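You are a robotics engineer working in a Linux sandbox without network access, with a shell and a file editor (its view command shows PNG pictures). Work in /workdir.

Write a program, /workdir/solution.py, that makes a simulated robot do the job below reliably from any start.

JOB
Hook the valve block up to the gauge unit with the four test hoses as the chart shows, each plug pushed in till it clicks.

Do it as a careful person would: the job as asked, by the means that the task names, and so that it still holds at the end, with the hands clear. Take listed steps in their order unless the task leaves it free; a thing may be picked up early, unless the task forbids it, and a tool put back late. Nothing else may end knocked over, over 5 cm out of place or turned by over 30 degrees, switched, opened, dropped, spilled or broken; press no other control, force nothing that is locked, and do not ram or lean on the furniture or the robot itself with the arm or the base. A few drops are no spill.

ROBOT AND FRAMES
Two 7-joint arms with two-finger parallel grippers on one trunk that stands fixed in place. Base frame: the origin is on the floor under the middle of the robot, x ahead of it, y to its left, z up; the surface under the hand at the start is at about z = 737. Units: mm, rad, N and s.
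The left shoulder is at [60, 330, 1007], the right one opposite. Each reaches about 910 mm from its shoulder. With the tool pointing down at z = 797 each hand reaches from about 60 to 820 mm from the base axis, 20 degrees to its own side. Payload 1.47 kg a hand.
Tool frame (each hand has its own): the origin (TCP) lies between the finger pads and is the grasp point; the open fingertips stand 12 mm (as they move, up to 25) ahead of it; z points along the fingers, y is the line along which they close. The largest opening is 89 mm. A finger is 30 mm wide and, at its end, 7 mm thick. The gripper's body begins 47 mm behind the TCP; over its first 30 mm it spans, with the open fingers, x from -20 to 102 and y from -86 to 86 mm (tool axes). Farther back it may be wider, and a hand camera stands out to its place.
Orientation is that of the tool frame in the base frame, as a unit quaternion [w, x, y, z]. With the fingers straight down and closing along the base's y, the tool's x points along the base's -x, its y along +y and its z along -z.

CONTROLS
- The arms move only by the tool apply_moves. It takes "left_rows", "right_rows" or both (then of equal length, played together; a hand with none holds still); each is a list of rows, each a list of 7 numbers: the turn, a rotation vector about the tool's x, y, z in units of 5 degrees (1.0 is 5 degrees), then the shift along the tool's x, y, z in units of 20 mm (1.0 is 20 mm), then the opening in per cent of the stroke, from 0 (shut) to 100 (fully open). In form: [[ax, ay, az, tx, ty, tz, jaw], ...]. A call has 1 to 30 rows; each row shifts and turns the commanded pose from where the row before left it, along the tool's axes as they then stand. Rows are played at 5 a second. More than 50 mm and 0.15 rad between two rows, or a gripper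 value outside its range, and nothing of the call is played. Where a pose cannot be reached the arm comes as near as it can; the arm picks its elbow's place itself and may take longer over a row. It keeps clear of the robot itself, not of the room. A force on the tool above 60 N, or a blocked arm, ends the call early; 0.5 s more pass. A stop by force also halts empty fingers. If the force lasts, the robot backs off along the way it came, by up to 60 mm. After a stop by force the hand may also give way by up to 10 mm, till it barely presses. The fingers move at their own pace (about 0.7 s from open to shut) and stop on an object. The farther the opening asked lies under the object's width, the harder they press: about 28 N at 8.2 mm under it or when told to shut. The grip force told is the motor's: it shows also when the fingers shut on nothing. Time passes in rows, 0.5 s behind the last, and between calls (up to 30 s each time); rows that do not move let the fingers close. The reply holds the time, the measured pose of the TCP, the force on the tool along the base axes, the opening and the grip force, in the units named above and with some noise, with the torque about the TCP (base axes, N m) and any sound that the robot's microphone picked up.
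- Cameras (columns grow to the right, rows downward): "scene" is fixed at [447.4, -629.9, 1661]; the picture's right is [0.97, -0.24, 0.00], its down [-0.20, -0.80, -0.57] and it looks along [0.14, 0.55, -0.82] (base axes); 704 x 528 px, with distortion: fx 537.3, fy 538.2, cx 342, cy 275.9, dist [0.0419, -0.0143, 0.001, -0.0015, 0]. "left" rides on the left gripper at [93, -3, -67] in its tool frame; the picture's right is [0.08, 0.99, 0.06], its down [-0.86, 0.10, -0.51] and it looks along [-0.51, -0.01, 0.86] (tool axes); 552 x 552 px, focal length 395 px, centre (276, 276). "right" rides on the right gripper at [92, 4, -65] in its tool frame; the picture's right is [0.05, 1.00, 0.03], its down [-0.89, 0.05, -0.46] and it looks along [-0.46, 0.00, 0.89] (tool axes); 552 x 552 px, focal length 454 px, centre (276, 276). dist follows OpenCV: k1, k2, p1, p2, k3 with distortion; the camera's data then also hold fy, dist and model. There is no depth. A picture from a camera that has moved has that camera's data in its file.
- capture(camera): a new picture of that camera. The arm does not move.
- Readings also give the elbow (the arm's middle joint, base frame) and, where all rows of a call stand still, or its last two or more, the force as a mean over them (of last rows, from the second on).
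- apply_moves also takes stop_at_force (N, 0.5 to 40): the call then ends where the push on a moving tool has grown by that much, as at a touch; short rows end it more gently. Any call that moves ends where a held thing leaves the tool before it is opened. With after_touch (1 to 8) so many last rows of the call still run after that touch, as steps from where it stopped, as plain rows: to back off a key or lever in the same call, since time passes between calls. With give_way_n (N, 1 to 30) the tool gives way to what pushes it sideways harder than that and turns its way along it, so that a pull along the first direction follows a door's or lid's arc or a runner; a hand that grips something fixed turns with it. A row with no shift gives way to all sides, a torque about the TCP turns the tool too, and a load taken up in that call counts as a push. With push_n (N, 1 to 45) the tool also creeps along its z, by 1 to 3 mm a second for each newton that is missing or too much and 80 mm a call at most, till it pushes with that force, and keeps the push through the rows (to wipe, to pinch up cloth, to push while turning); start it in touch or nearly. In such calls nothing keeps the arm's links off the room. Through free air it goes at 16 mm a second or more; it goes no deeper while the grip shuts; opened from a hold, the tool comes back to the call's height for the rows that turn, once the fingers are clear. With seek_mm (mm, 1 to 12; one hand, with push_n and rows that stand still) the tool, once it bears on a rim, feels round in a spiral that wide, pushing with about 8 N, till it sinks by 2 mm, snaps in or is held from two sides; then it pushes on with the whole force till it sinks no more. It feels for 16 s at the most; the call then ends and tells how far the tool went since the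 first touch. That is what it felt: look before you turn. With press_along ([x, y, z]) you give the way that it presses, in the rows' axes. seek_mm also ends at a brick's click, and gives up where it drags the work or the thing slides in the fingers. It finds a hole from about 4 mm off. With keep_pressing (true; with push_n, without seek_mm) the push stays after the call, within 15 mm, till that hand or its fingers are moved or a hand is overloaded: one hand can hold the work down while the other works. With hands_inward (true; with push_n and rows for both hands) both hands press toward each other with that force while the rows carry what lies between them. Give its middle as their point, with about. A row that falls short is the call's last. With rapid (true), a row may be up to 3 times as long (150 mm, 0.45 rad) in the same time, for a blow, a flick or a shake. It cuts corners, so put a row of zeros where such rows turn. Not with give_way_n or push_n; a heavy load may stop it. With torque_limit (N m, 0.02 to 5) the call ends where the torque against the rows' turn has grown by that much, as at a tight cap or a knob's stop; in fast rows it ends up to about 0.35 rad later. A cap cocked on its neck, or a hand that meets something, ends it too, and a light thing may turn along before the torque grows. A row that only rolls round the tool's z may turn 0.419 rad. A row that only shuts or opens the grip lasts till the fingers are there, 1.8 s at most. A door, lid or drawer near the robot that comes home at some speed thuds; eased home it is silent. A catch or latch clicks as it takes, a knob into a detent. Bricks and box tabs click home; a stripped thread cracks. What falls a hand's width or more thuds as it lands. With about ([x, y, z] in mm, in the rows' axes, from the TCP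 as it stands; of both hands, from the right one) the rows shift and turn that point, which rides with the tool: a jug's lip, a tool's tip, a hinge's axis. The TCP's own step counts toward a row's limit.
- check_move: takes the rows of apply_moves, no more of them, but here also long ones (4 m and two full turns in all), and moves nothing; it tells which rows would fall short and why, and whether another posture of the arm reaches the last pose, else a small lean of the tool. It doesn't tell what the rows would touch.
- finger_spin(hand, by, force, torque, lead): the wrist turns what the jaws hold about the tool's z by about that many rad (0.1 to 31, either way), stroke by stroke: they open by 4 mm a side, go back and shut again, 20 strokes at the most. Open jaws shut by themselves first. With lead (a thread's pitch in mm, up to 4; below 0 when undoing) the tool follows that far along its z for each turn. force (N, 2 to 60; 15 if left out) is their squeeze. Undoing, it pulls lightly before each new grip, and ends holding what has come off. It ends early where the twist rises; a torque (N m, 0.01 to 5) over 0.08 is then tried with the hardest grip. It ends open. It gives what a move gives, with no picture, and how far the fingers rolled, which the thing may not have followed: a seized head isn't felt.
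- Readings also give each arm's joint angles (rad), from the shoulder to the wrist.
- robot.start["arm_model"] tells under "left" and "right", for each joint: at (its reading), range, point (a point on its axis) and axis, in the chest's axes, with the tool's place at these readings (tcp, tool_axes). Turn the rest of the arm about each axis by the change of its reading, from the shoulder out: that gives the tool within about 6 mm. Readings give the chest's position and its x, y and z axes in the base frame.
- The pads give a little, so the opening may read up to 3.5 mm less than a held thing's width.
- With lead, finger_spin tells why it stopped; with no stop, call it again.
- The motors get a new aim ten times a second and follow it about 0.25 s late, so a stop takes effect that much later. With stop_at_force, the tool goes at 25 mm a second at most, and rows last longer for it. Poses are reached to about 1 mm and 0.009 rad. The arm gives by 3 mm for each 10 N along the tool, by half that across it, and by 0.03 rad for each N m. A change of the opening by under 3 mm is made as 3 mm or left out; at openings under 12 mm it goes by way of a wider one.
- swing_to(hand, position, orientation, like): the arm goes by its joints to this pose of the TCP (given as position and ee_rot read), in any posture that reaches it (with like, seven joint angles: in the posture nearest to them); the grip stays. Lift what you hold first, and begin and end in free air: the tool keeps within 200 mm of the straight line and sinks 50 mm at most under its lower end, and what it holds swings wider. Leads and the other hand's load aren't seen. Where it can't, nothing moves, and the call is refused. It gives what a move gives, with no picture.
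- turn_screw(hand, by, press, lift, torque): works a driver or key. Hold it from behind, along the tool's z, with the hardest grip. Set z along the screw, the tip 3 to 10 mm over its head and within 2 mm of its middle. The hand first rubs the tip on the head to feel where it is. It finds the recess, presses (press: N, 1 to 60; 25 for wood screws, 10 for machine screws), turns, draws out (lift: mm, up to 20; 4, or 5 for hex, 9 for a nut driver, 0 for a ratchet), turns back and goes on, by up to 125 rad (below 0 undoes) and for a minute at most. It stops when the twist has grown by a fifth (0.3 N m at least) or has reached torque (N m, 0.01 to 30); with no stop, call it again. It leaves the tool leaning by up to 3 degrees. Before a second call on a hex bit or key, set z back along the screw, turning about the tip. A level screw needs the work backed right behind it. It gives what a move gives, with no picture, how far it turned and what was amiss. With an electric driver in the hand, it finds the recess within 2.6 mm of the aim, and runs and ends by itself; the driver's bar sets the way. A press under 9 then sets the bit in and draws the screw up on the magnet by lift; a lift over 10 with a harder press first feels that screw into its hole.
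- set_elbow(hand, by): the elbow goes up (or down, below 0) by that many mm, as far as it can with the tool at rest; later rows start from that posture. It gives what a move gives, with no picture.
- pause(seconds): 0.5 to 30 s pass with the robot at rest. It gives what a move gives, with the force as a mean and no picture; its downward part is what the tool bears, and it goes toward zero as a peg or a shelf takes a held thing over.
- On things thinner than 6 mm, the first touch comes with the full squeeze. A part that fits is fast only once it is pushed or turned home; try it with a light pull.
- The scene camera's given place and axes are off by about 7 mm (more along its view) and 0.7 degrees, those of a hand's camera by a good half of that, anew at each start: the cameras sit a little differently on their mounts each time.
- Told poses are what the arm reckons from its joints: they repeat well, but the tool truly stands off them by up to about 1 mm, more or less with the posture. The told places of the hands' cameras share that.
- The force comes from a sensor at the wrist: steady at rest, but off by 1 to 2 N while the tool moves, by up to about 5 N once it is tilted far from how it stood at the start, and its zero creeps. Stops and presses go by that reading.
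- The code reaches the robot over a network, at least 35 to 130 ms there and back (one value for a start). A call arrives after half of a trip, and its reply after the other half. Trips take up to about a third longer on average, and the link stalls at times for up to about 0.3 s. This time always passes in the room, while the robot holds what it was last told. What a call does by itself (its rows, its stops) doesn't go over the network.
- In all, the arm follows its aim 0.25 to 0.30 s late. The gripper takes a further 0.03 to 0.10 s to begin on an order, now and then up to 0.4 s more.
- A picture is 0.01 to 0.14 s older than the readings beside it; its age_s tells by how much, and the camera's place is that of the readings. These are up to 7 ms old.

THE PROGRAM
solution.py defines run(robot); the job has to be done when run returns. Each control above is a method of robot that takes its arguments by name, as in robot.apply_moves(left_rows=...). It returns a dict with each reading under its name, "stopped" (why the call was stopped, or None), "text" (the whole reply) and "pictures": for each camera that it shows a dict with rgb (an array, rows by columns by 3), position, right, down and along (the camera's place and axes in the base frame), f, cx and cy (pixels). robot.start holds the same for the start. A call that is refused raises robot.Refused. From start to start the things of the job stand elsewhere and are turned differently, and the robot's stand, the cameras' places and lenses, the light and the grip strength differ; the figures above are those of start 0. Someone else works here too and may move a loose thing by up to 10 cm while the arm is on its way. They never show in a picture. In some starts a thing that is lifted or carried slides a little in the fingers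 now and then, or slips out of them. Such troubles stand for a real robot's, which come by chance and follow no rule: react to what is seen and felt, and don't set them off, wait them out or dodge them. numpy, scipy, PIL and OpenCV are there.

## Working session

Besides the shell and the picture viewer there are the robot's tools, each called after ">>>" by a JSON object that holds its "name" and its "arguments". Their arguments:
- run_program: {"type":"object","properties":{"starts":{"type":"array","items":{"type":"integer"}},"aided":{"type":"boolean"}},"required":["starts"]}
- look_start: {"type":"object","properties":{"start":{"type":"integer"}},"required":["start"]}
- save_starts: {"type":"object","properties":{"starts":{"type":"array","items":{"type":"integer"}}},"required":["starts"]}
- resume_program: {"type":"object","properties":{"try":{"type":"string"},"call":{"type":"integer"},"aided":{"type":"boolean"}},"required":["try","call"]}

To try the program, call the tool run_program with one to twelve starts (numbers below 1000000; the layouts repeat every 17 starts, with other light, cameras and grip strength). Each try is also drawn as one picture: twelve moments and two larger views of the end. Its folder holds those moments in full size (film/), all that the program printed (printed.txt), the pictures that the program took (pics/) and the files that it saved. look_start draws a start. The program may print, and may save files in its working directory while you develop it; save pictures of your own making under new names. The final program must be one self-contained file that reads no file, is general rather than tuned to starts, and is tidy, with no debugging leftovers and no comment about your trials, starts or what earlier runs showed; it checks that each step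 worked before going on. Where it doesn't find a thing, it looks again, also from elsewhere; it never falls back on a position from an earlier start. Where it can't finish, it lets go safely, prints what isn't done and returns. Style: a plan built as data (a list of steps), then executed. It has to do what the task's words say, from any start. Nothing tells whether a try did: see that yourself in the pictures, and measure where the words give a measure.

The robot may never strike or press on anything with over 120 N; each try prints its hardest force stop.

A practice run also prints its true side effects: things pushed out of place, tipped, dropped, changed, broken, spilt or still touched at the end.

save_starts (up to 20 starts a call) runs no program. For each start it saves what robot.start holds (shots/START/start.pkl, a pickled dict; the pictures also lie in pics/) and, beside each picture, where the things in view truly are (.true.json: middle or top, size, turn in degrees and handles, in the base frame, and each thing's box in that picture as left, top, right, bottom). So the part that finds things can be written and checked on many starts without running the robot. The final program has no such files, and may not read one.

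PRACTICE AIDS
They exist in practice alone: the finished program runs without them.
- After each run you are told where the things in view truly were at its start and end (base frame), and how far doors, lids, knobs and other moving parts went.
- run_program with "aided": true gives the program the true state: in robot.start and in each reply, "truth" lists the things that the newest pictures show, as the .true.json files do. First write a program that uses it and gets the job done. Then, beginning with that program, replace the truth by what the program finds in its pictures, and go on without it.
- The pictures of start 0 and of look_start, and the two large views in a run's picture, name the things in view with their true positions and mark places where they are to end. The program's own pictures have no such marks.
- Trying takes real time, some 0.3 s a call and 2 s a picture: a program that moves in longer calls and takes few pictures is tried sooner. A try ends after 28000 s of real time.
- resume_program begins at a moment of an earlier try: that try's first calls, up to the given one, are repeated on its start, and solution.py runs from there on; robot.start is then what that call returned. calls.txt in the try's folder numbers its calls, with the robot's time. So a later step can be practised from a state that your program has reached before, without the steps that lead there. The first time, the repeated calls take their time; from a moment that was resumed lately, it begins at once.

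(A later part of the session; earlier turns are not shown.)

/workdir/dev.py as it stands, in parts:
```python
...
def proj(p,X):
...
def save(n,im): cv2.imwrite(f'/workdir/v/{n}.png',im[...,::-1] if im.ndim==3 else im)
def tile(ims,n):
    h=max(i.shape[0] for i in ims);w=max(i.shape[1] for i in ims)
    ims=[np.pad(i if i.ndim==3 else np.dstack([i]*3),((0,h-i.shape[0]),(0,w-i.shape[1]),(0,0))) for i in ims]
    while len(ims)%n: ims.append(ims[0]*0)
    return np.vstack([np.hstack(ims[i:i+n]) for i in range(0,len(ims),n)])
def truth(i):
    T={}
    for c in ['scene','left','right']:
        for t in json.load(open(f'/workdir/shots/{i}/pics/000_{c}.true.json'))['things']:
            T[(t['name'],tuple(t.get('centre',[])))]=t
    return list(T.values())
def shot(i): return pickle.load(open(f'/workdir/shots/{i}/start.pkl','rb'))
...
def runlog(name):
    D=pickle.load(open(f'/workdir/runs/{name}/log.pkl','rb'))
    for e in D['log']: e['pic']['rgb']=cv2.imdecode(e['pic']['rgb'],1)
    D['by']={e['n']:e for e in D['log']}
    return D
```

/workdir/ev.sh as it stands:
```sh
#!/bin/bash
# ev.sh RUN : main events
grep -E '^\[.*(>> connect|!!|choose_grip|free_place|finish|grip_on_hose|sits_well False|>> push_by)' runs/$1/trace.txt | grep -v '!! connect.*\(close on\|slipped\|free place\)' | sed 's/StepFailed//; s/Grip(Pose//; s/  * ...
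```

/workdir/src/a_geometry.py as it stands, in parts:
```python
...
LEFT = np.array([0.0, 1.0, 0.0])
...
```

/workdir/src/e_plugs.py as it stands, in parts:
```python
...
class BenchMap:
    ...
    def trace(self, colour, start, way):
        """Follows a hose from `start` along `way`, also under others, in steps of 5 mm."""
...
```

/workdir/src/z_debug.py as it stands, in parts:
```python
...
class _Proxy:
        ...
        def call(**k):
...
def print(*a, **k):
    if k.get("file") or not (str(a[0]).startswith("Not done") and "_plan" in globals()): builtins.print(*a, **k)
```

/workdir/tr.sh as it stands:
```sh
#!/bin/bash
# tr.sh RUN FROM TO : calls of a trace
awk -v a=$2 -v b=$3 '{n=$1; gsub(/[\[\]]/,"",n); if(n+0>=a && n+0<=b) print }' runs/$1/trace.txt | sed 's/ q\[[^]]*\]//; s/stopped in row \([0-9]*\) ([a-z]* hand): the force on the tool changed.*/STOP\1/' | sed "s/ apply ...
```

View /workdir/v/a.png

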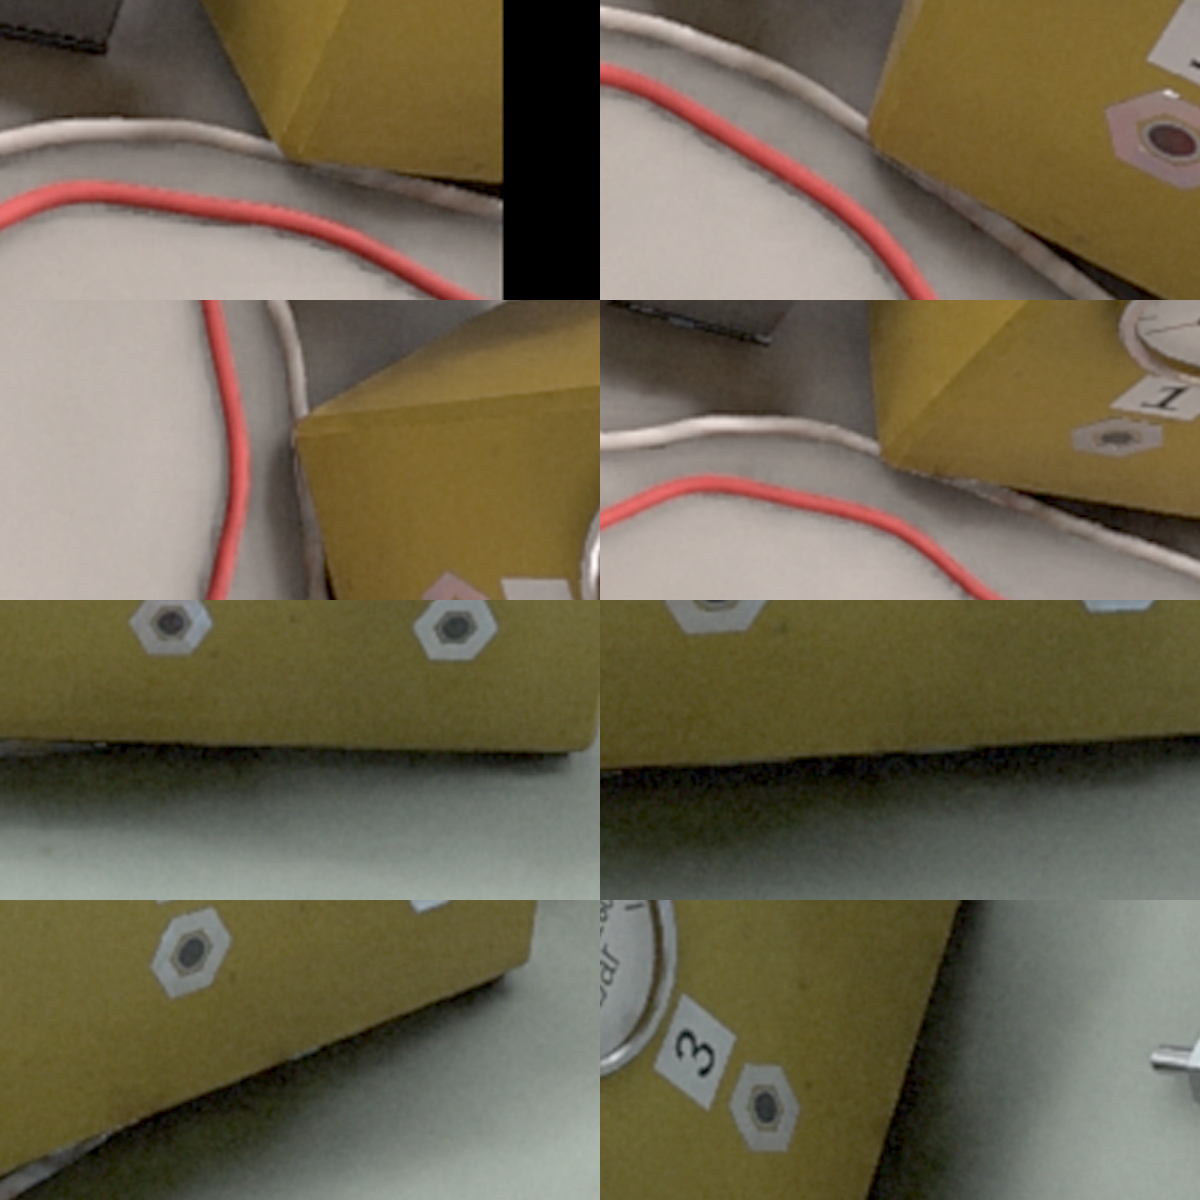

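```bash
cd /workdir && python3 -c "
from dev import *
ims=[]
for s in range(17):
    p=shot(s)['pictures']['scene']
    uv=proj(p,np.array([[650,-620,950.],[650,-620,1100.]]))
    print(s,np.round(p['position']),np.round(uv).tolist())
" ; ls runs/020_start14/film | head -20; grep right_edge runs/020_*/trace.txt | cut -c1-90
```

```text
0 [ 447. -630. 1661.] [[513.0, 592.0], [556.0, 577.0]]
1 [ 369.  502. 1466.] [[354.0, 48.0], [355.0, -34.0]]
2 [ 272.  631. 1373.] [[411.0, 50.0], [416.0, -24.0]]
3 [ 363.  799. 1135.] [[351.0, 158.0], [351.0, 95.0]]
4 [ 274.  616. 1417.] [[434.0, 51.0], [440.0, -26.0]]
5 [ 332. -614. 1564.] [[639.0, 612.0], [719.0, 568.0]]
6 [ 307.  591. 1528.] [[419.0, 8.0], [426.0, -65.0]]
7 [ 434. -720. 1462.] [[605.0, 664.0], [677.0, 584.0]]
8 [ 456.  735. 1397.] [[358.0, 27.0], [358.0, -48.0]]
9 [   70. -1181.  1922.] [[517.0, 415.0], [530.0, 352.0]]
10 [ 438.  630. 1421.] [[370.0, 22.0], [371.0, -58.0]]
11 [ 394. -602. 1576.] [[606.0, 622.0], [678.0, 603.0]]
12 [ 415. -106. 1850.] [[682.0, 196.0], [748.0, 169.0]]
13 [ 216.  887. 1648.] [[412.0, 63.0], [417.0, -3.0]]
14 [ 378. -628. 1621.] [[573.0, 553.0], [623.0, 516.0]]
15 [ 306. -702. 1514.] [[623.0, 508.0], [689.0, 442.0]]
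16 [ 354. -603. 1677.] [[600.0, 604.0], [660.0, 581.0]]
00_0s.png
01_40s.png
02_77s.png
03_101s.png
04_144s.png
05_209s.png
06_290s.png
07_404s.png
08_556s.png
09_653s.png
10_763s.png
11_851s.png
runs/020_start0/trace.txt:[32] == right_edge ([ 551.7 -514.7  744.5] 4.00)
runs/020_start1/trace.txt:[38] == right_edge ([ 508.7 -555.   752.4] -3.00)
runs/020_start10/trace.txt:[32] == right_edge ([ 534.5 -465.5  753.3] -1.00)
runs/020_start12/trace.txt:[32] == right_edge ([ 549.7 -493.7  750.3] 1.00)
runs/020_start14/trace.txt:[32] == right_edge ([ 534.3 -454.4  740.3] -2.00)
runs/020_start16/trace.txt:[32] == right_edge ([ 568.2 -475.7  748.4] 6.00)
runs/020_start3/trace.txt:[32] == right_edge ([ 540.8 -457.5  741.9] 2.00)
runs/020_start5/trace.txt:[32] == right_edge ([ 540.1 -419.7  743. ] 1.00)
runs/020_start8/trace.txt:[32] == right_edge ([ 540.6 -424.3  742.4] -5.00)
```

View /workdir/runs/020_start14/film.png

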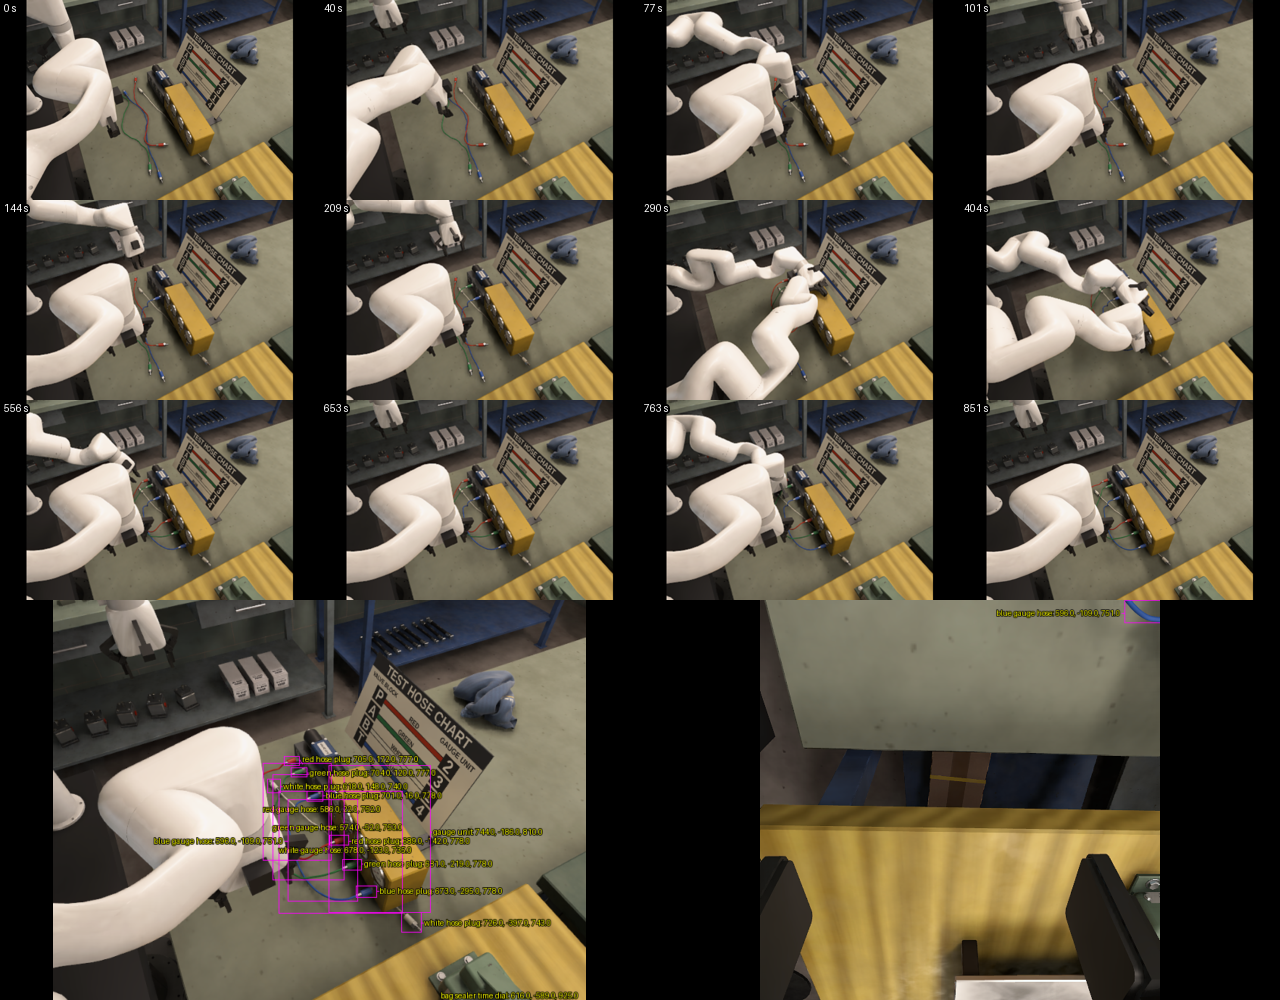

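```bash
cd /workdir && python3 -c "
from dev import *
ims=[]
for s,(x,y,b) in ((3,(620,-584,736)),(9,(None,None,None))):
    p=shot(s)['pictures']['scene']; im=p['rgb'].copy()
    T=[t for t in truth(s) if 'sealer' in t['name']]; print(T)
    x,y,z=T[0]['centre']; b=z-193
    c=proj(p,np.array([[x+60,y-60,z+30.]]))[0]
    M=np.array([[3,0,-3*c[0]+380],[0,3,-3*c[1]+280]]); im=cv2.warpAffine(im,M,(760,560),flags=cv2.INTER_CUBIC)
    for h in (165,200,250,300,350):
        q=proj(p,np.array([[x-100,y+110,b+h],[x+200,y+110,b+h]])); q=(np.c_[q,[1,1]]@M.T).astype(int); cv2.line(im,tuple(q[0]),tuple(q[1]),(255,0,0),1); cv2.putText(im,str(h),tuple(q[0]),0,0.5,(255,255,0))
    ims.append(im)
save('a',tile(ims,2))
"
```

```text
[]Traceback (most recent call last):
  File "<string>", line 7, in <module>
    x,y,z=T[0]['centre']; b=z-193
          ~^^^
IndexError: list index out of range
```

View /workdir/v/a.png

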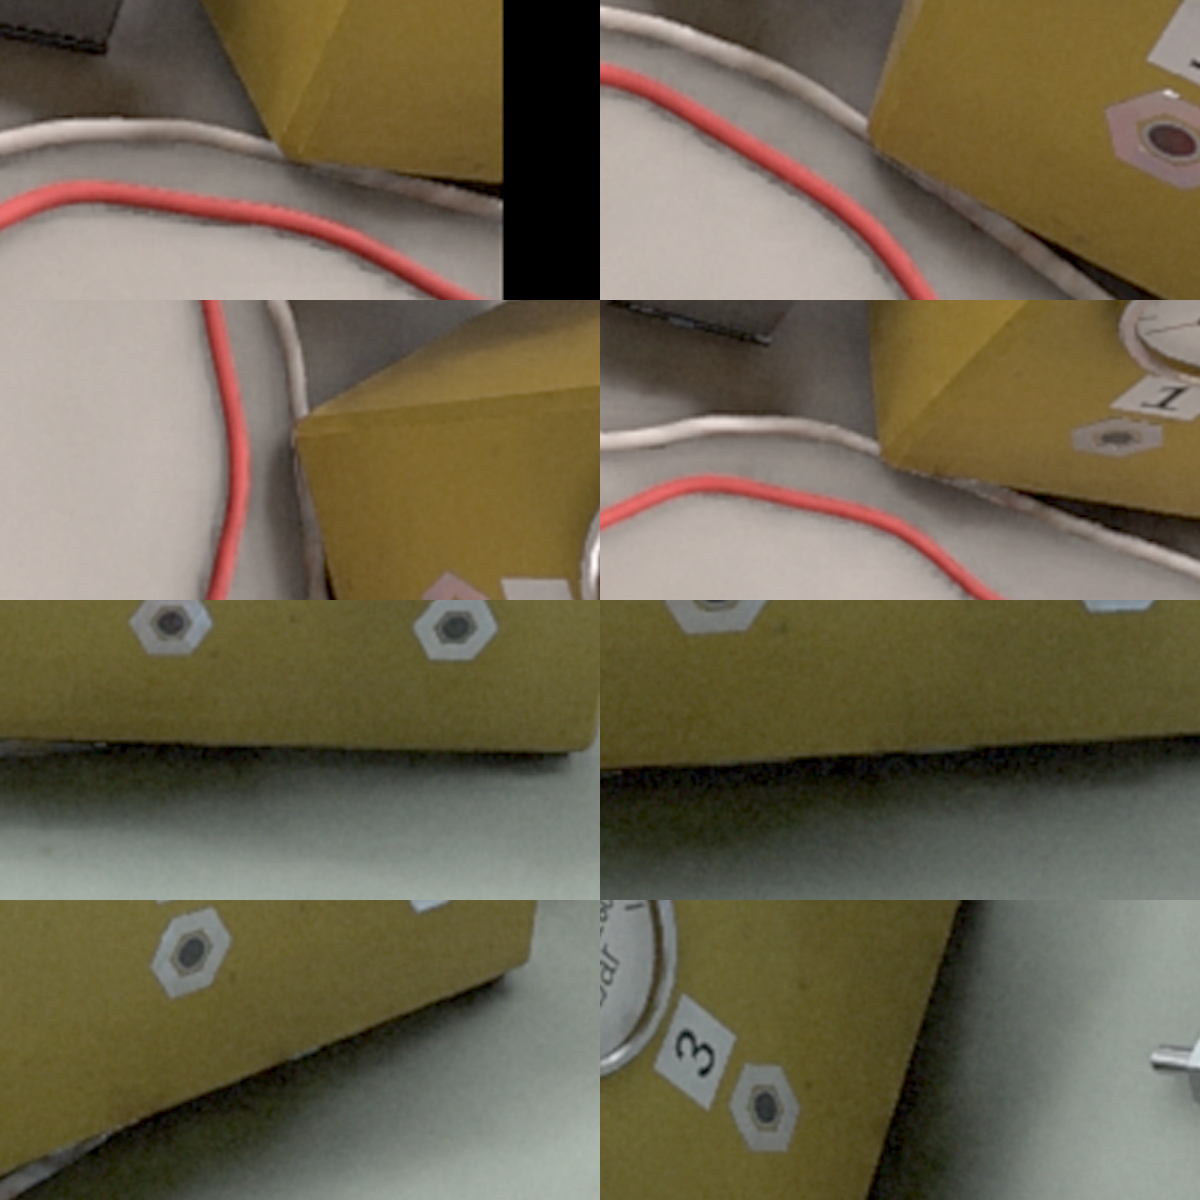

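```bash
cd /workdir && python3 -c "
from dev import *
ims=[]
for s,(x,y,z) in ((3,(620,-584,928)),(2,(651,-548,939))):
    p=shot(s)['pictures']['scene']; im=p['rgb'].copy(); b=z-193
    if s==3: im=cv2.imread('runs/020_start3/film/'+sorted(__import__('os').listdir('runs/020_start3/film'))[3])[...,::-1]; print(im.shape,p['rgb'].shape); im=cv2.resize(im,p['rgb'].shape[1::-1])
    c=proj(p,np.array([[x+60,y-60,z+30.]]))[0]
    M=np.array([[3,0,-3*c[0]+300],[0,3,-3*c[1]+220]]); im=cv2.warpAffine(im,M,(600,440),flags=cv2.INTER_CUBIC)
    for h in (165,200,250,300,350):
        q=proj(p,np.array([[x-100,y+60,b+h],[x+200,y+60,b+h]])); q=(np.c_[q,[1,1]]@M.T).astype(int); cv2.line(im,tuple(q[0]),tuple(q[1]),(255,0,0),1); cv2.putText(im,str(h),tuple(q[0]),0,0.5,(255,255,0))
    ims.append(im)
p=shot(9)['pictures']['scene']; ims.append(cv2.resize(p['rgb'][308:528,404:704],(600,440),interpolation=cv2.INTER_CUBIC))
save('b',tile(ims,3))
" && echo done
```

```text
(400, 640, 3) (528, 704, 3)
done
```

View /workdir/v/b.png

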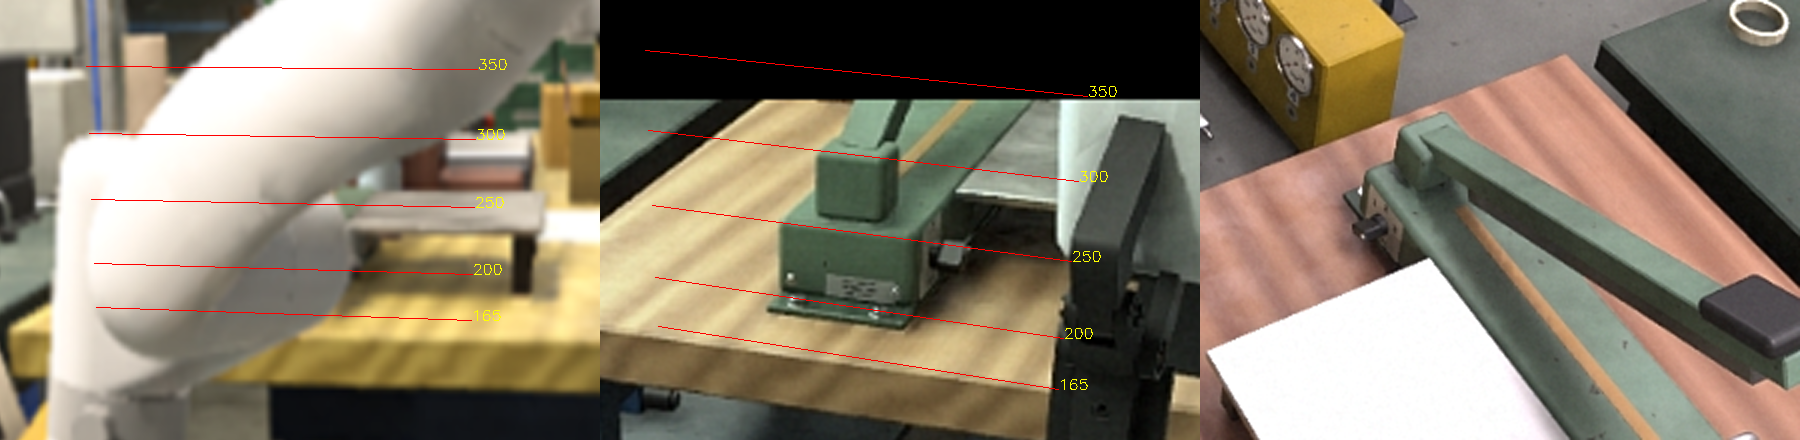

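```bash
cd /workdir
for s in 5 12; do grep -B4 "left the tool" runs/020_start$s/trace.txt | grep -v "^\[" | sed 's/ q\[[^]]*\]//' | cut -c1-150; done; ./ev.sh 020_start5 | grep -A12 -m1 "red gauge"; ./ev.sh 020_start1 | grep -A9 -m1 "white gauge"
```

```text
  244 t351 apply r n15 [595.5, -112.1, 783.4] F[0.1, 0.2, 0.0] w21.2 e1183
  245 t353 apply r n11 [595.9, -111.8, 762.7] F[-0.3, 0.3, 0.8] w21.2 e1175 stopped in row 11 (right hand): the force on the tool changed by as much a
  246 t355 apply r n3 [595.9, -111.8, 762.6] F[0.0, 0.4, 0.3] w14.5 e1175
  247 t356 apply r n5 [595.1, -112.0, 832.7] F[0.2, 0.2, -0.4] w0.0 e1204 stopped in row 5 (right hand): the held thing left the tool; the commanded p
--
  339 t492 apply r n13 [395.7, -171.3, 785.6] F[-0.2, 0.3, -0.4] w27.5 e1285
  340 t495 apply r n11 [395.4, -170.7, 762.7] F[0.1, -0.1, 1.0] w27.5 e1274 stopped in row 11 (right hand): the force on the tool changed by as much a
  341 t497 apply r n3 [395.4, -170.6, 762.9] F[0.0, 0.1, 1.0] w14.5 e1274
  342 t498 apply r n5 [396.2, -171.6, 832.5] F[-0.1, 0.0, 0.0] w0.0 e1299 stopped in row 5 (right hand): the held thing left the tool; the commanded p
  165 t218 apply r n13 [519.2, -263.0, 791.9] F[-0.1, 0.3, 0.2] w26.9 e1251
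  166 t221 apply r n11 [519.4, -263.0, 770.7] F[-0.6, -0.3, 0.4] w26.9 e1242 stopped in row 11 (right hand): the force on the tool changed by as much 
  167 t222 apply r n3 [519.4, -263.0, 770.8] F[-0.1, -0.2, 0.4] w14.5 e1242
  168 t224 apply r n5 [519.3, -262.5, 840.6] F[-0.1, 0.2, 0.0] w0.0 e1271 stopped in row 5 (right hand): the held thing left the tool; the commanded p
[204] >> connect (# red gauge unit 1)
[210] == choose_grip ([ 663.9 -248.9 770.4] [-50. 28. 17.]) w37 b0 RELAY c102)
[215] !! take ('the fingers did not close on it')
[217] >> connect (# red gauge unit 1)
[228] == choose_grip ([625.9 -14.5 763.7] [-78. 14. 0.]) w18 b287 RELAY c160)
[228] == grip_on_hose (Plug(red [ 696.7 -288.6 743. ] ax[ 34. -94. 0.] s0.00) ([625.9 -14.5 763.7] [-78. 14. 0.]) w18 b287 RELAY c
[232] == free_place Pose([490.8 100.5 763.7] [-78. 14. 0.])
[243] == choose_grip ([ 595.5 -112. 762.9] [-54.3 9. 0. ]) w21 b0 DIRECT c8)
[249] !! in_hand ('the plug slipped out of the fingers')
[249] !! insert ('the plug slipped out of the fingers')
[252] >> connect (# red gauge unit 1)
[257] == choose_grip ([ 594.8 -117.8 762.8] [-55.2 9. 0. ]) w21 b0 DIRECT c8)
[292] >> connect (# blue gauge unit 3)
[154] >> connect (# white gauge unit 0)
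[162] == choose_grip ([ 607.1 -214.4 773.8] [-299.5 22. 0. ]) w22 b153 RELAY c145)
[167] !! free_place ('there is no free place for the plug')
[172] >> connect (# white gauge unit 0)
[177] == choose_grip ([ 619.4 -349.5 778.1] [-62.7 28. 17. ]) w23 b8 RELAY c78)
[181] == free_place Pose([ 476.5 -416.8 774.1] [-65. 28. 0.])
[192] == choose_grip ([ 479.7 -422.2 771.7] [-77.2 9. 0. ]) w28 b0 DIRECT c0)
[227] >> connect (# green gauge unit 2)
[233] == choose_grip ([ 387.5 -392.8 771.8] [-114.2 9. 0. ]) w28 b0 DIRECT c0)
[267] >> connect (# red gauge unit 1)
```

```bash
cd /workdir && ./ev.sh 020_start16 | grep -A10 -m1 "white valve"; echo; ./ev.sh 020_start10 | grep -A3 -m1 "red valve"; ./tr.sh 020_start10 164 171
```

```text
[129] >> connect (# white valve block 2)
[139] == choose_grip ([192.9 63.6 768. ] [202.7 9. 0. ]) w27 b0 DIRECT c0)
[144] !! take ('the fingers did not close on it')
[148] >> connect (# white valve block 2)
[157] == choose_grip ([191.8 64.1 768. ] [205.5 9. 0. ]) w27 b0 DIRECT c0)
[162] !! take ('the fingers did not close on it')
[165] >> connect (# white valve block 2)
[174] == choose_grip ([183.9 58.8 766.1] [19.4 0. 0. ]) w22 b0 RELAY c49)
[179] !! take ('the left hand fell short of its aim (None)')
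[179] !! connect ('the left hand fell short of its aim (None)')
[182] >> connect (# green gauge unit 2)

[127] >> connect (# red valve block 0)
[139] == choose_grip ([626.3 6.6 771. ] [58. 0. 0.]) w18 b93 RELAY c103)
[139] == grip_on_hose (Plug(red [688.4 75.5 753.3] ax[69. 72. 0.] s0.00) ([626.3 6.6 771. ] [58. 0. 0.]) w18 b93 RELAY c103))
[143] == free_place Pose([486.7 -91.4 771. ] [58. 0. 0.])
  164 t218 l n3 [587.9 -59.4 802.2] F[0.3 0.5 -0.2] w4.0 e1166
[164] == take Plug(red [-183.7   -0.    18.5] ax[-100.   -0.   -0.] s0.00)
[164] == free_place Pose([ 426.7 -191.4  771. ] [75.  0.  0.])
[164] >> lay_down (# left Pose([ 426.7 -191.4  771. ] [75.  0.  0.]) Grip(Pose([589.3 -59.  771. ] [75.  0.  0.]) w18 b198 RELAY c129))
  165 t227 l n11 [427.1 -192.4 801.7] F[0.2 -0.1 0.0] w4.0 e1182
  166 t228 l n2 [427.1 -191.8 789.1] F[-0.1 0.1 0.3] w4.0 e1177
  167 t230 l n8 [427.3 -192.2 775.9] F[0.1 0.0 0.9] w4.0 e1171 STOP6
  168 t231 l n3 [427.2 -192.2 776.0] F[-0.3 -0.3 0.4] w29.5 e1172
  169 t233 l n5 [427.1 -191.9 855.9] F[0.3 0.0 0.3] w29.9 e1199
  170 t234 l n4 [427.1 -191.7 858.0] F[0.4 -0.4 0.1] w29.9 e1199 left hand out of reach approached as far as the arm can: row 1 (row 1: the arm would meet the other arm; 
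[170] !! connect StepFailed('the left hand fell short of its aim (None)')
  171 t234 l n3 [427.1 -191.8 857.9] F[0.3 -0.5 0.1] w29.9 e1199 left hand out of reach approached as far as the arm can: row 1 (row 1: the arm would meet the other arm; 
```

```bash
cd /workdir && python3 -c "
from dev import *
ims=[]
for s,lo,hi,idx in ((10,127,178,(0,5,-1)),(16,129,140,(-1,)),(5,204,243,(1,2,-2)),(0,294,305,(1,))):
    D=runlog(f'020_start{s}'); ns=[n for n in D['by'] if lo<n<hi]; print(s,ns)
    for i in idx:
        im=D['by'][ns[i]]['pic']['rgb'].copy(); cv2.putText(im,f'{s}:{ns[i]}',(5,20),0,.7,(255,255,0),2); ims.append(cv2.resize(im,(440,440),interpolation=cv2.INTER_AREA))
save('a',tile(ims,4))
"
```

```text
10 [130, 132, 134, 136, 138, 151, 153, 155, 157, 159, 175, 177]
16 [132, 134, 136, 138]
5 [207, 209, 219, 221, 223, 225, 227, 240, 242]
0 [297, 299, 301, 303]
```

View /workdir/v/a.png

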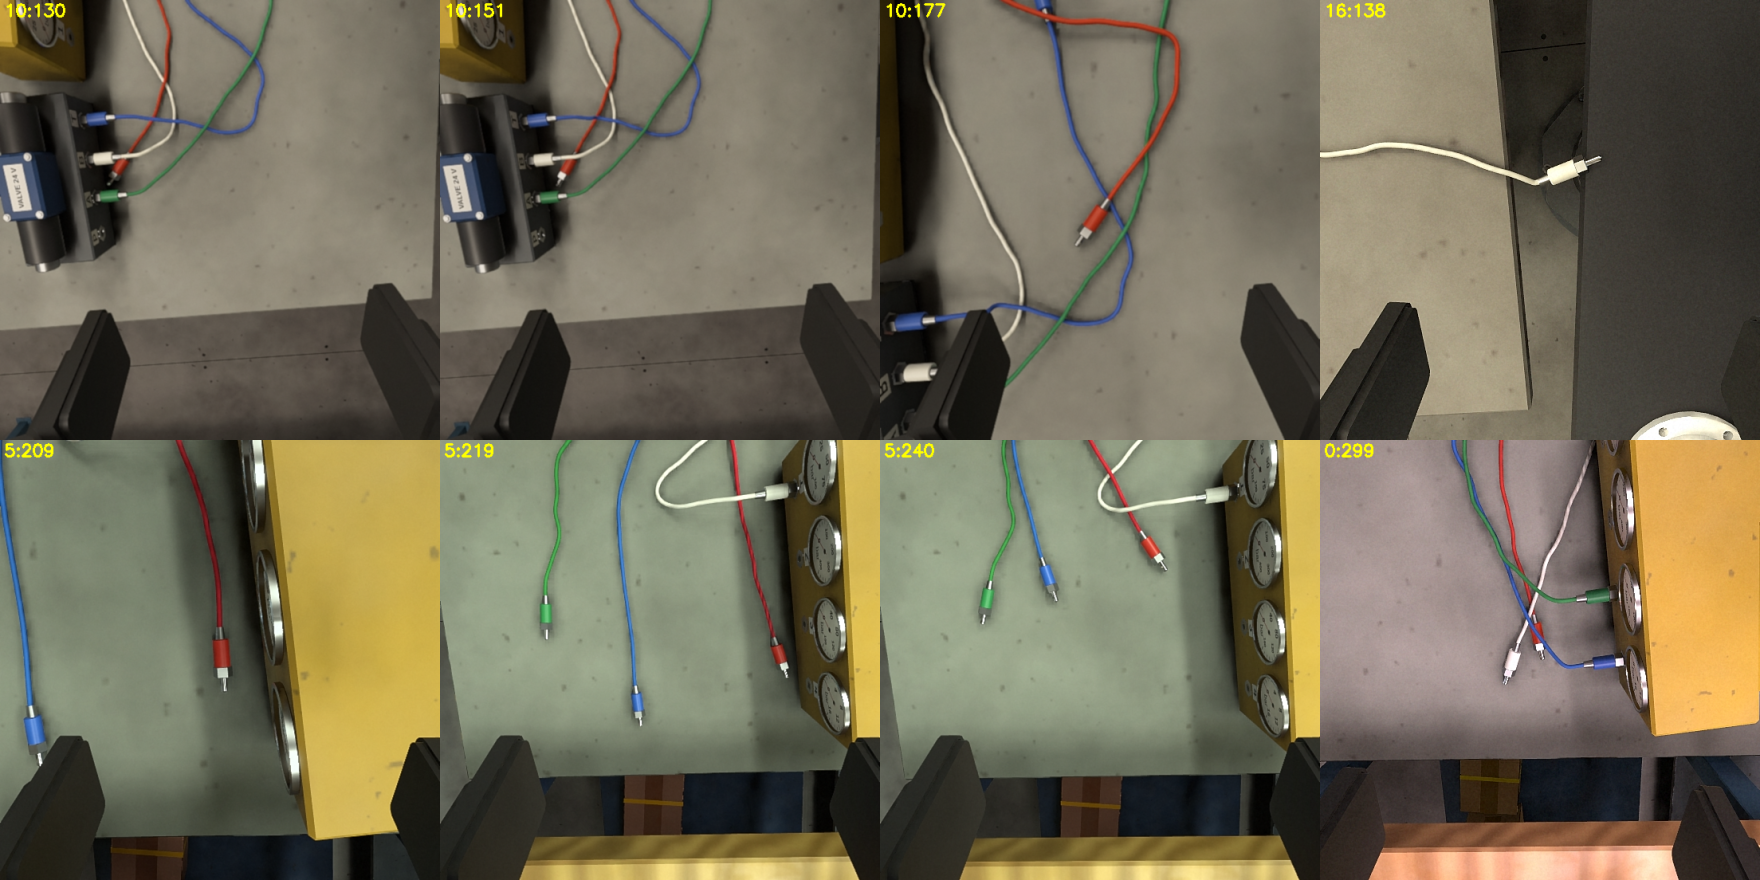

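```bash
cd /workdir && ./tr.sh 020_start0 305 308; ./tr.sh 020_start0 323 327| grep -v "^\["; ./tr.sh 020_start10 140 146| grep -v "^\["; ./tr.sh 020_start5 211 213; ./tr.sh 020_start5 229 234| grep -v "^\["; ./tr.sh 020_start1 164 167| grep -v "^\["; ./ev.sh 020_start14 | sed -n '/\[326\]/,/\[368\]/p'; cat > t_stats2.py <<'EOF'
import sys,re,collections
for run in sys.argv[1:]:
    out=[]
    for l in open(f'runs/{run}/trace.txt'):
        m=re.search(r'>> connect \(# (\w)\w* (\w)',l)
        if m: out.append('| '+m[1]+m[2].upper())
        m=re.search(r'== push (\S+)',l)
        if m: out.append(f'{float(m[1]):.0f}')
        if 'heard: snap' in l: out.append('*')
        if '>> push_by' in l: out.append('S')
        if '>> lay_down' in l: out.append('L' if re.search(r' b(-16|0|8) ',l) else 'H')
        if '>> finish' in l: out.append('FIN')
        if '>> shove' in l: out.append('SHOVE')
        if 'sits_well False' in l: out.append('bad')
        if '!! connect' in l: out.append('!'+('slip' if 'slipped' in l else 'miss' if 'close on' in l else 'short' if 'short' in l else l[-30:-3]))
    print(run[-7:],' '.join(out).replace('* ','*'))
EOF
python3 t_stats2.py 020_start{0,1,3,5,8,10,12,14,16}
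```

```text
  305 t473 r n11 [599.8 -219.9 783.8] F[0.3 -0.4 0.3] w18.3 e1201
  306 t476 r n11 [601.1 -219.3 768.8] F[0.7 -0.8 0.3] w18.3 e1194 STOP9
  307 t477 r n3 [599.9 -219.9 768.9] F[-0.1 -0.6 0.1] w0.0 e1195
  308 t479 r n3 [600.0 -219.9 768.9] F[0.3 -0.6 0.3] w18.0 e1195
  323 t506 r n30 [600.1 -220.6 783.3] F[0.4 -0.5 0.1] w17.7 e1122
  324 t508 r n11 [600.9 -221.2 764.0] F[0.6 -0.6 0.3] w17.7 e1115 STOP10
  325 t510 r n3 [600.9 -221.2 764.1] F[0.4 -0.7 0.1] w3.2 e1115
  326 t511 r n3 [600.6 -220.8 793.9] F[0.5 -0.6 -0.1] w3.2 e1130
  327 t520 r n11 [421.9 -122.9 793.0] F[0.9 -0.4 0.4] w3.2 e1164
  140 t182 l n14 [625.8 6.2 791.9] F[0.2 -0.3 0.2] w17.6 e1168
  141 t184 l n11 [627.2 6.9 775.3] F[1.2 -0.3 2.2] w18.0 e1161 STOP10
  142 t186 l n3 [627.8 6.9 776.8] F[3.5 -0.6 2.9] w4.0 e1162
  143 t187 l n3 [625.6 7.1 804.5] F[-1.3 0.3 -1.4] w4.0 e1173
  144 t189 l n9 [616.8 -2.2 808.7] F[3.3 0.3 -0.7] w4.0 e1181 STOP2
  145 t190 l n2 [618.2 -2.5 791.0] F[4.8 0.5 1.8] w4.0 e1174
  146 t192 l n8 [620.9 -2.3 784.1] F[2.6 0.2 2.0] w4.0 e1171 STOP6
  211 t292 r n20 [661.9 -250.2 791.4] F[0.8 0.5 -0.6] w37.6 e1218
  212 t295 r n11 [664.2 -248.0 769.5] F[0.6 0.3 -0.7] w37.6 e1205 STOP11
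  213 t297 r n3 [664.2 -248.0 769.6] F[0.6 0.6 -0.8] w0.0 e1205
  229 t321 r n15 [626.2 -15.0 784.8] F[0.1 0.4 -0.2] w18.4 e1113
  230 t324 r n11 [627.0 -15.2 763.7] F[0.1 0.0 0.1] w18.4 e1104 STOP11
  231 t325 r n3 [627.0 -15.2 763.7] F[0.1 0.3 -0.3] w4.1 e1104
  232 t326 r n3 [626.4 -15.1 793.4] F[0.3 0.3 -0.3] w4.1 e1118
  233 t334 r n9 [490.5 100.2 794.4] F[1.4 -0.2 -0.4] w4.1 e1142
  234 t335 r n2 [489.8 99.9 782.1] F[1.2 0.1 0.1] w4.1 e1138
  164 t235 r n8 [606.6 -214.4 795.1] F[-0.6 -0.5 -0.8] w21.8 e1239
  165 t238 r n11 [606.3 -214.6 774.3] F[-0.5 -0.7 -0.8] w21.8 e1229 STOP10
  166 t239 r n3 [606.3 -214.6 774.3] F[-0.6 -0.5 -0.9] w4.1 e1229
  167 t241 r n3 [606.5 -214.2 804.2] F[-0.6 -0.2 -1.3] w4.1 e1242
[326] >> connect (# white valve block 2)
[331] == choose_grip ([637.7 162. 764.7] [281.1 28. 10. ]) w23 b-16 RELAY c74)
[337] !! take ('the fingers did not close on it')
[340] >> connect (# white valve block 2)
[345] == choose_grip ([634.4 157.7 767. ] [298. 28. 17.]) w32 b-16 RELAY c103)
[350] !! take ('the fingers did not close on it')
[354] >> connect (# white valve block 2)
[359] == choose_grip ([633.9 157.4 766.9] [299.7 28. 17. ]) w32 b-16 RELAY c103)
[364] !! take ('the fingers did not close on it')
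[368] >> connect (# white gauge unit 0)
_start0 | wV L *14 | rV *13 | bV *13 | gV *14 | wG L !short | wG !short | wG !short | bG *16 | gG *14 | rG !miss | rG H *14 | wG !slip | wG !short | wG !short | wG !short | wG !short | wG L !short
_start1 | bV *14 | rV *14 | gV *14 | wV *14 | wG ! no free place for the plug | wG L *13 | gG *14 | rG L *14 | bG *14
_start3 | wV *15 | gV *15 | bV L *13 | rV *14 | rG *14 | wG L *13 | bG *14 | gG *14
_start5 | rV *15 | bV *14 | gV *14 | wV L *13 | wG *14 | rG !miss | rG H !slip | rG *15 | bG *13 | gG !slip | gG *14
_start8 | bV *13 | wV *15 | gV *15 | rV H *15 | wG *12 | rG *13 | bG 2 *12 | gG 2 *13
start10 | wV *15 | bV *14 | gV *14 | rV H H !short | rV *15 | wG L *13 | bG *14 | gG *14 | rG L *15
start12 | bV *14 | wV 2 *12 | gV *12 | rV *14 | rG !slip | rG *14 | gG *15 | wG L *14 | bG *14
start14 | bV *17 | wV !short | wV !short | wV !short | gV *13 | rV *14 | rG *13 | gG *13 | bG *14 | wG !short | wG !short | wG !short | wV !miss | wV !miss | wV !miss | wG !short | wG !short | wG !short | wV ! no free place for the plug | wV H H !short | wV !short | wG !short | wG !short | wG !short
start16 | bV *21 | rV *12 | gV *15 | wV !miss | wV !miss | wV !short | gG *14 | wG *13 | rG 1 *12 | bG L *12 | wV !miss | wV !miss | wV !miss | wV !miss | wV !miss | wV !miss
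```

```bash
cd /workdir && grep -m1 -E "^  144 " runs/020_start10/trace.txt | cut -c1-300; grep -m3 -i "force on the tool changed" runs/020_start10/calls.txt | cut -c1-400; python3 -c "
from dev import *
D=runlog('020_start10'); print(D['log'][5]['reading']['text'][-700:])"; sed -n '/^def panel_by_labels/,/^def /p;/^class Panel/,/^def /p' src/b_ports.py
```

```text
  144 t189 apply l n9 [616.8, -2.2, 808.7] F[3.3, 0.3, -0.7] w4.0 e1181 q[ 0.5  0.8  0.1  1.4 -0.1  1.  -1.5] stopped in row 2 (left hand): the force on the tool changed by as much as was asked; the commanded pose now li
: [0.155, -0.17, 0.973, 0.027]
left_force: [0.3, 0.2, 0.1]
left_ft_torque: [-0.04, 0.04, 0.0]
left_width: 88.9
left_gripper_force: 0.2
left_joint angles: [0.791, 0.106, -0.15, 1.759, -0.276, 1.115, -2.051]
left_elbow: [124.0, 276.9, 1293.0]
right_position: [419.9, -330.5, 1062.8]
right_ee_rot: [0.001, 0.707, 0.708, 0.0]
right_force: [0.1, 0.0, 0.0]
right_ft_torque: [0.0, 0.02, 0.0]
right_width: 88.9
right_gripper_force: 0.1
right_joint angles: [0.576, -0.463, -0.456, 2.159, -0.202, 1.407, -1.377]
right_elbow: [-1.9, -397.9, 1289.8]
left joints allow a turn about the tool's z of: [0.873, -5.061]
chest position: [0.2, 0.0, 1006.9]
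chest axes: [[1.0, 0.0, 0.0], [0.0, 1.0, 0.0], [0.0, 0.0, 1.0]]
class Panel:
    """The upright face of a unit with its row of four ports; `yaw` points into the face."""
    kind: str
    middle: np.ndarray
    yaw: float
    scale: float = 1.0

    @property
    def inward(self):
        return heading(self.yaw)

    @property
    def rightward(self):
        return heading(self.yaw - 90.0)

    @property
    def bench(self):
        return self.middle[2] - PORT_HEIGHT[self.kind] * self.scale

    def port(self, index):
        return self.middle + (index - 1.5) * PORT_PITCH[self.kind] * self.scale * self.rightward

    def label(self, index):
        return self.port(index) + LABEL_RISE[self.kind] * self.scale * UP

    def marks(self):
        """The four rings, then the four labels."""
        return np.array([self.port(i) for i in range(4)] + [self.label(i) for i in range(4)])

    def patch(self, middle, half_width, half_height, step):
        return plane_grid(middle, self.rightward * self.scale, -UP * self.scale, half_width, half_height, step)


def ring_depth(u, v):
def panel_by_labels(view, panel, reach=135.0):
    """Searches for the gauge unit's four labels, light on yellow, about where it last stood."""
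    paper = ~is_yellow(view.rgb.astype(np.float32))
    u, v = (x.ravel()[[0, 1, 2, 3, 5, 6, 7, 8]] for x in flat_grid(1, 1, 1.0))
    shifts = plane_grid(np.zeros(3), AHEAD, LEFT, reach, reach, 2.5).reshape(-1, 1, 3)
    found = []
    for turn in np.arange(-30.0, 30.1, 2.0):
        turned = replace(panel, yaw=panel.yaw + turn)
        border = panel.scale * (np.outer(u, turned.rightward) + np.outer(v, UP))
        inside, outside = (view.sample(shifts + (turned.marks()[4:, None] + size * border).reshape(-1, 3), paper)
                           for size in (6.0, 11.0))
        score = (inside - outside).mean(-1)
        found.append((score.max(), replace(turned, middle=panel.middle + shifts[np.argmax(score), 0])))
    score, panel = max(found, key=lambda pair: pair[0])
    return panel if score > 0.8 else None


def calibrate(panel, sightings):
```

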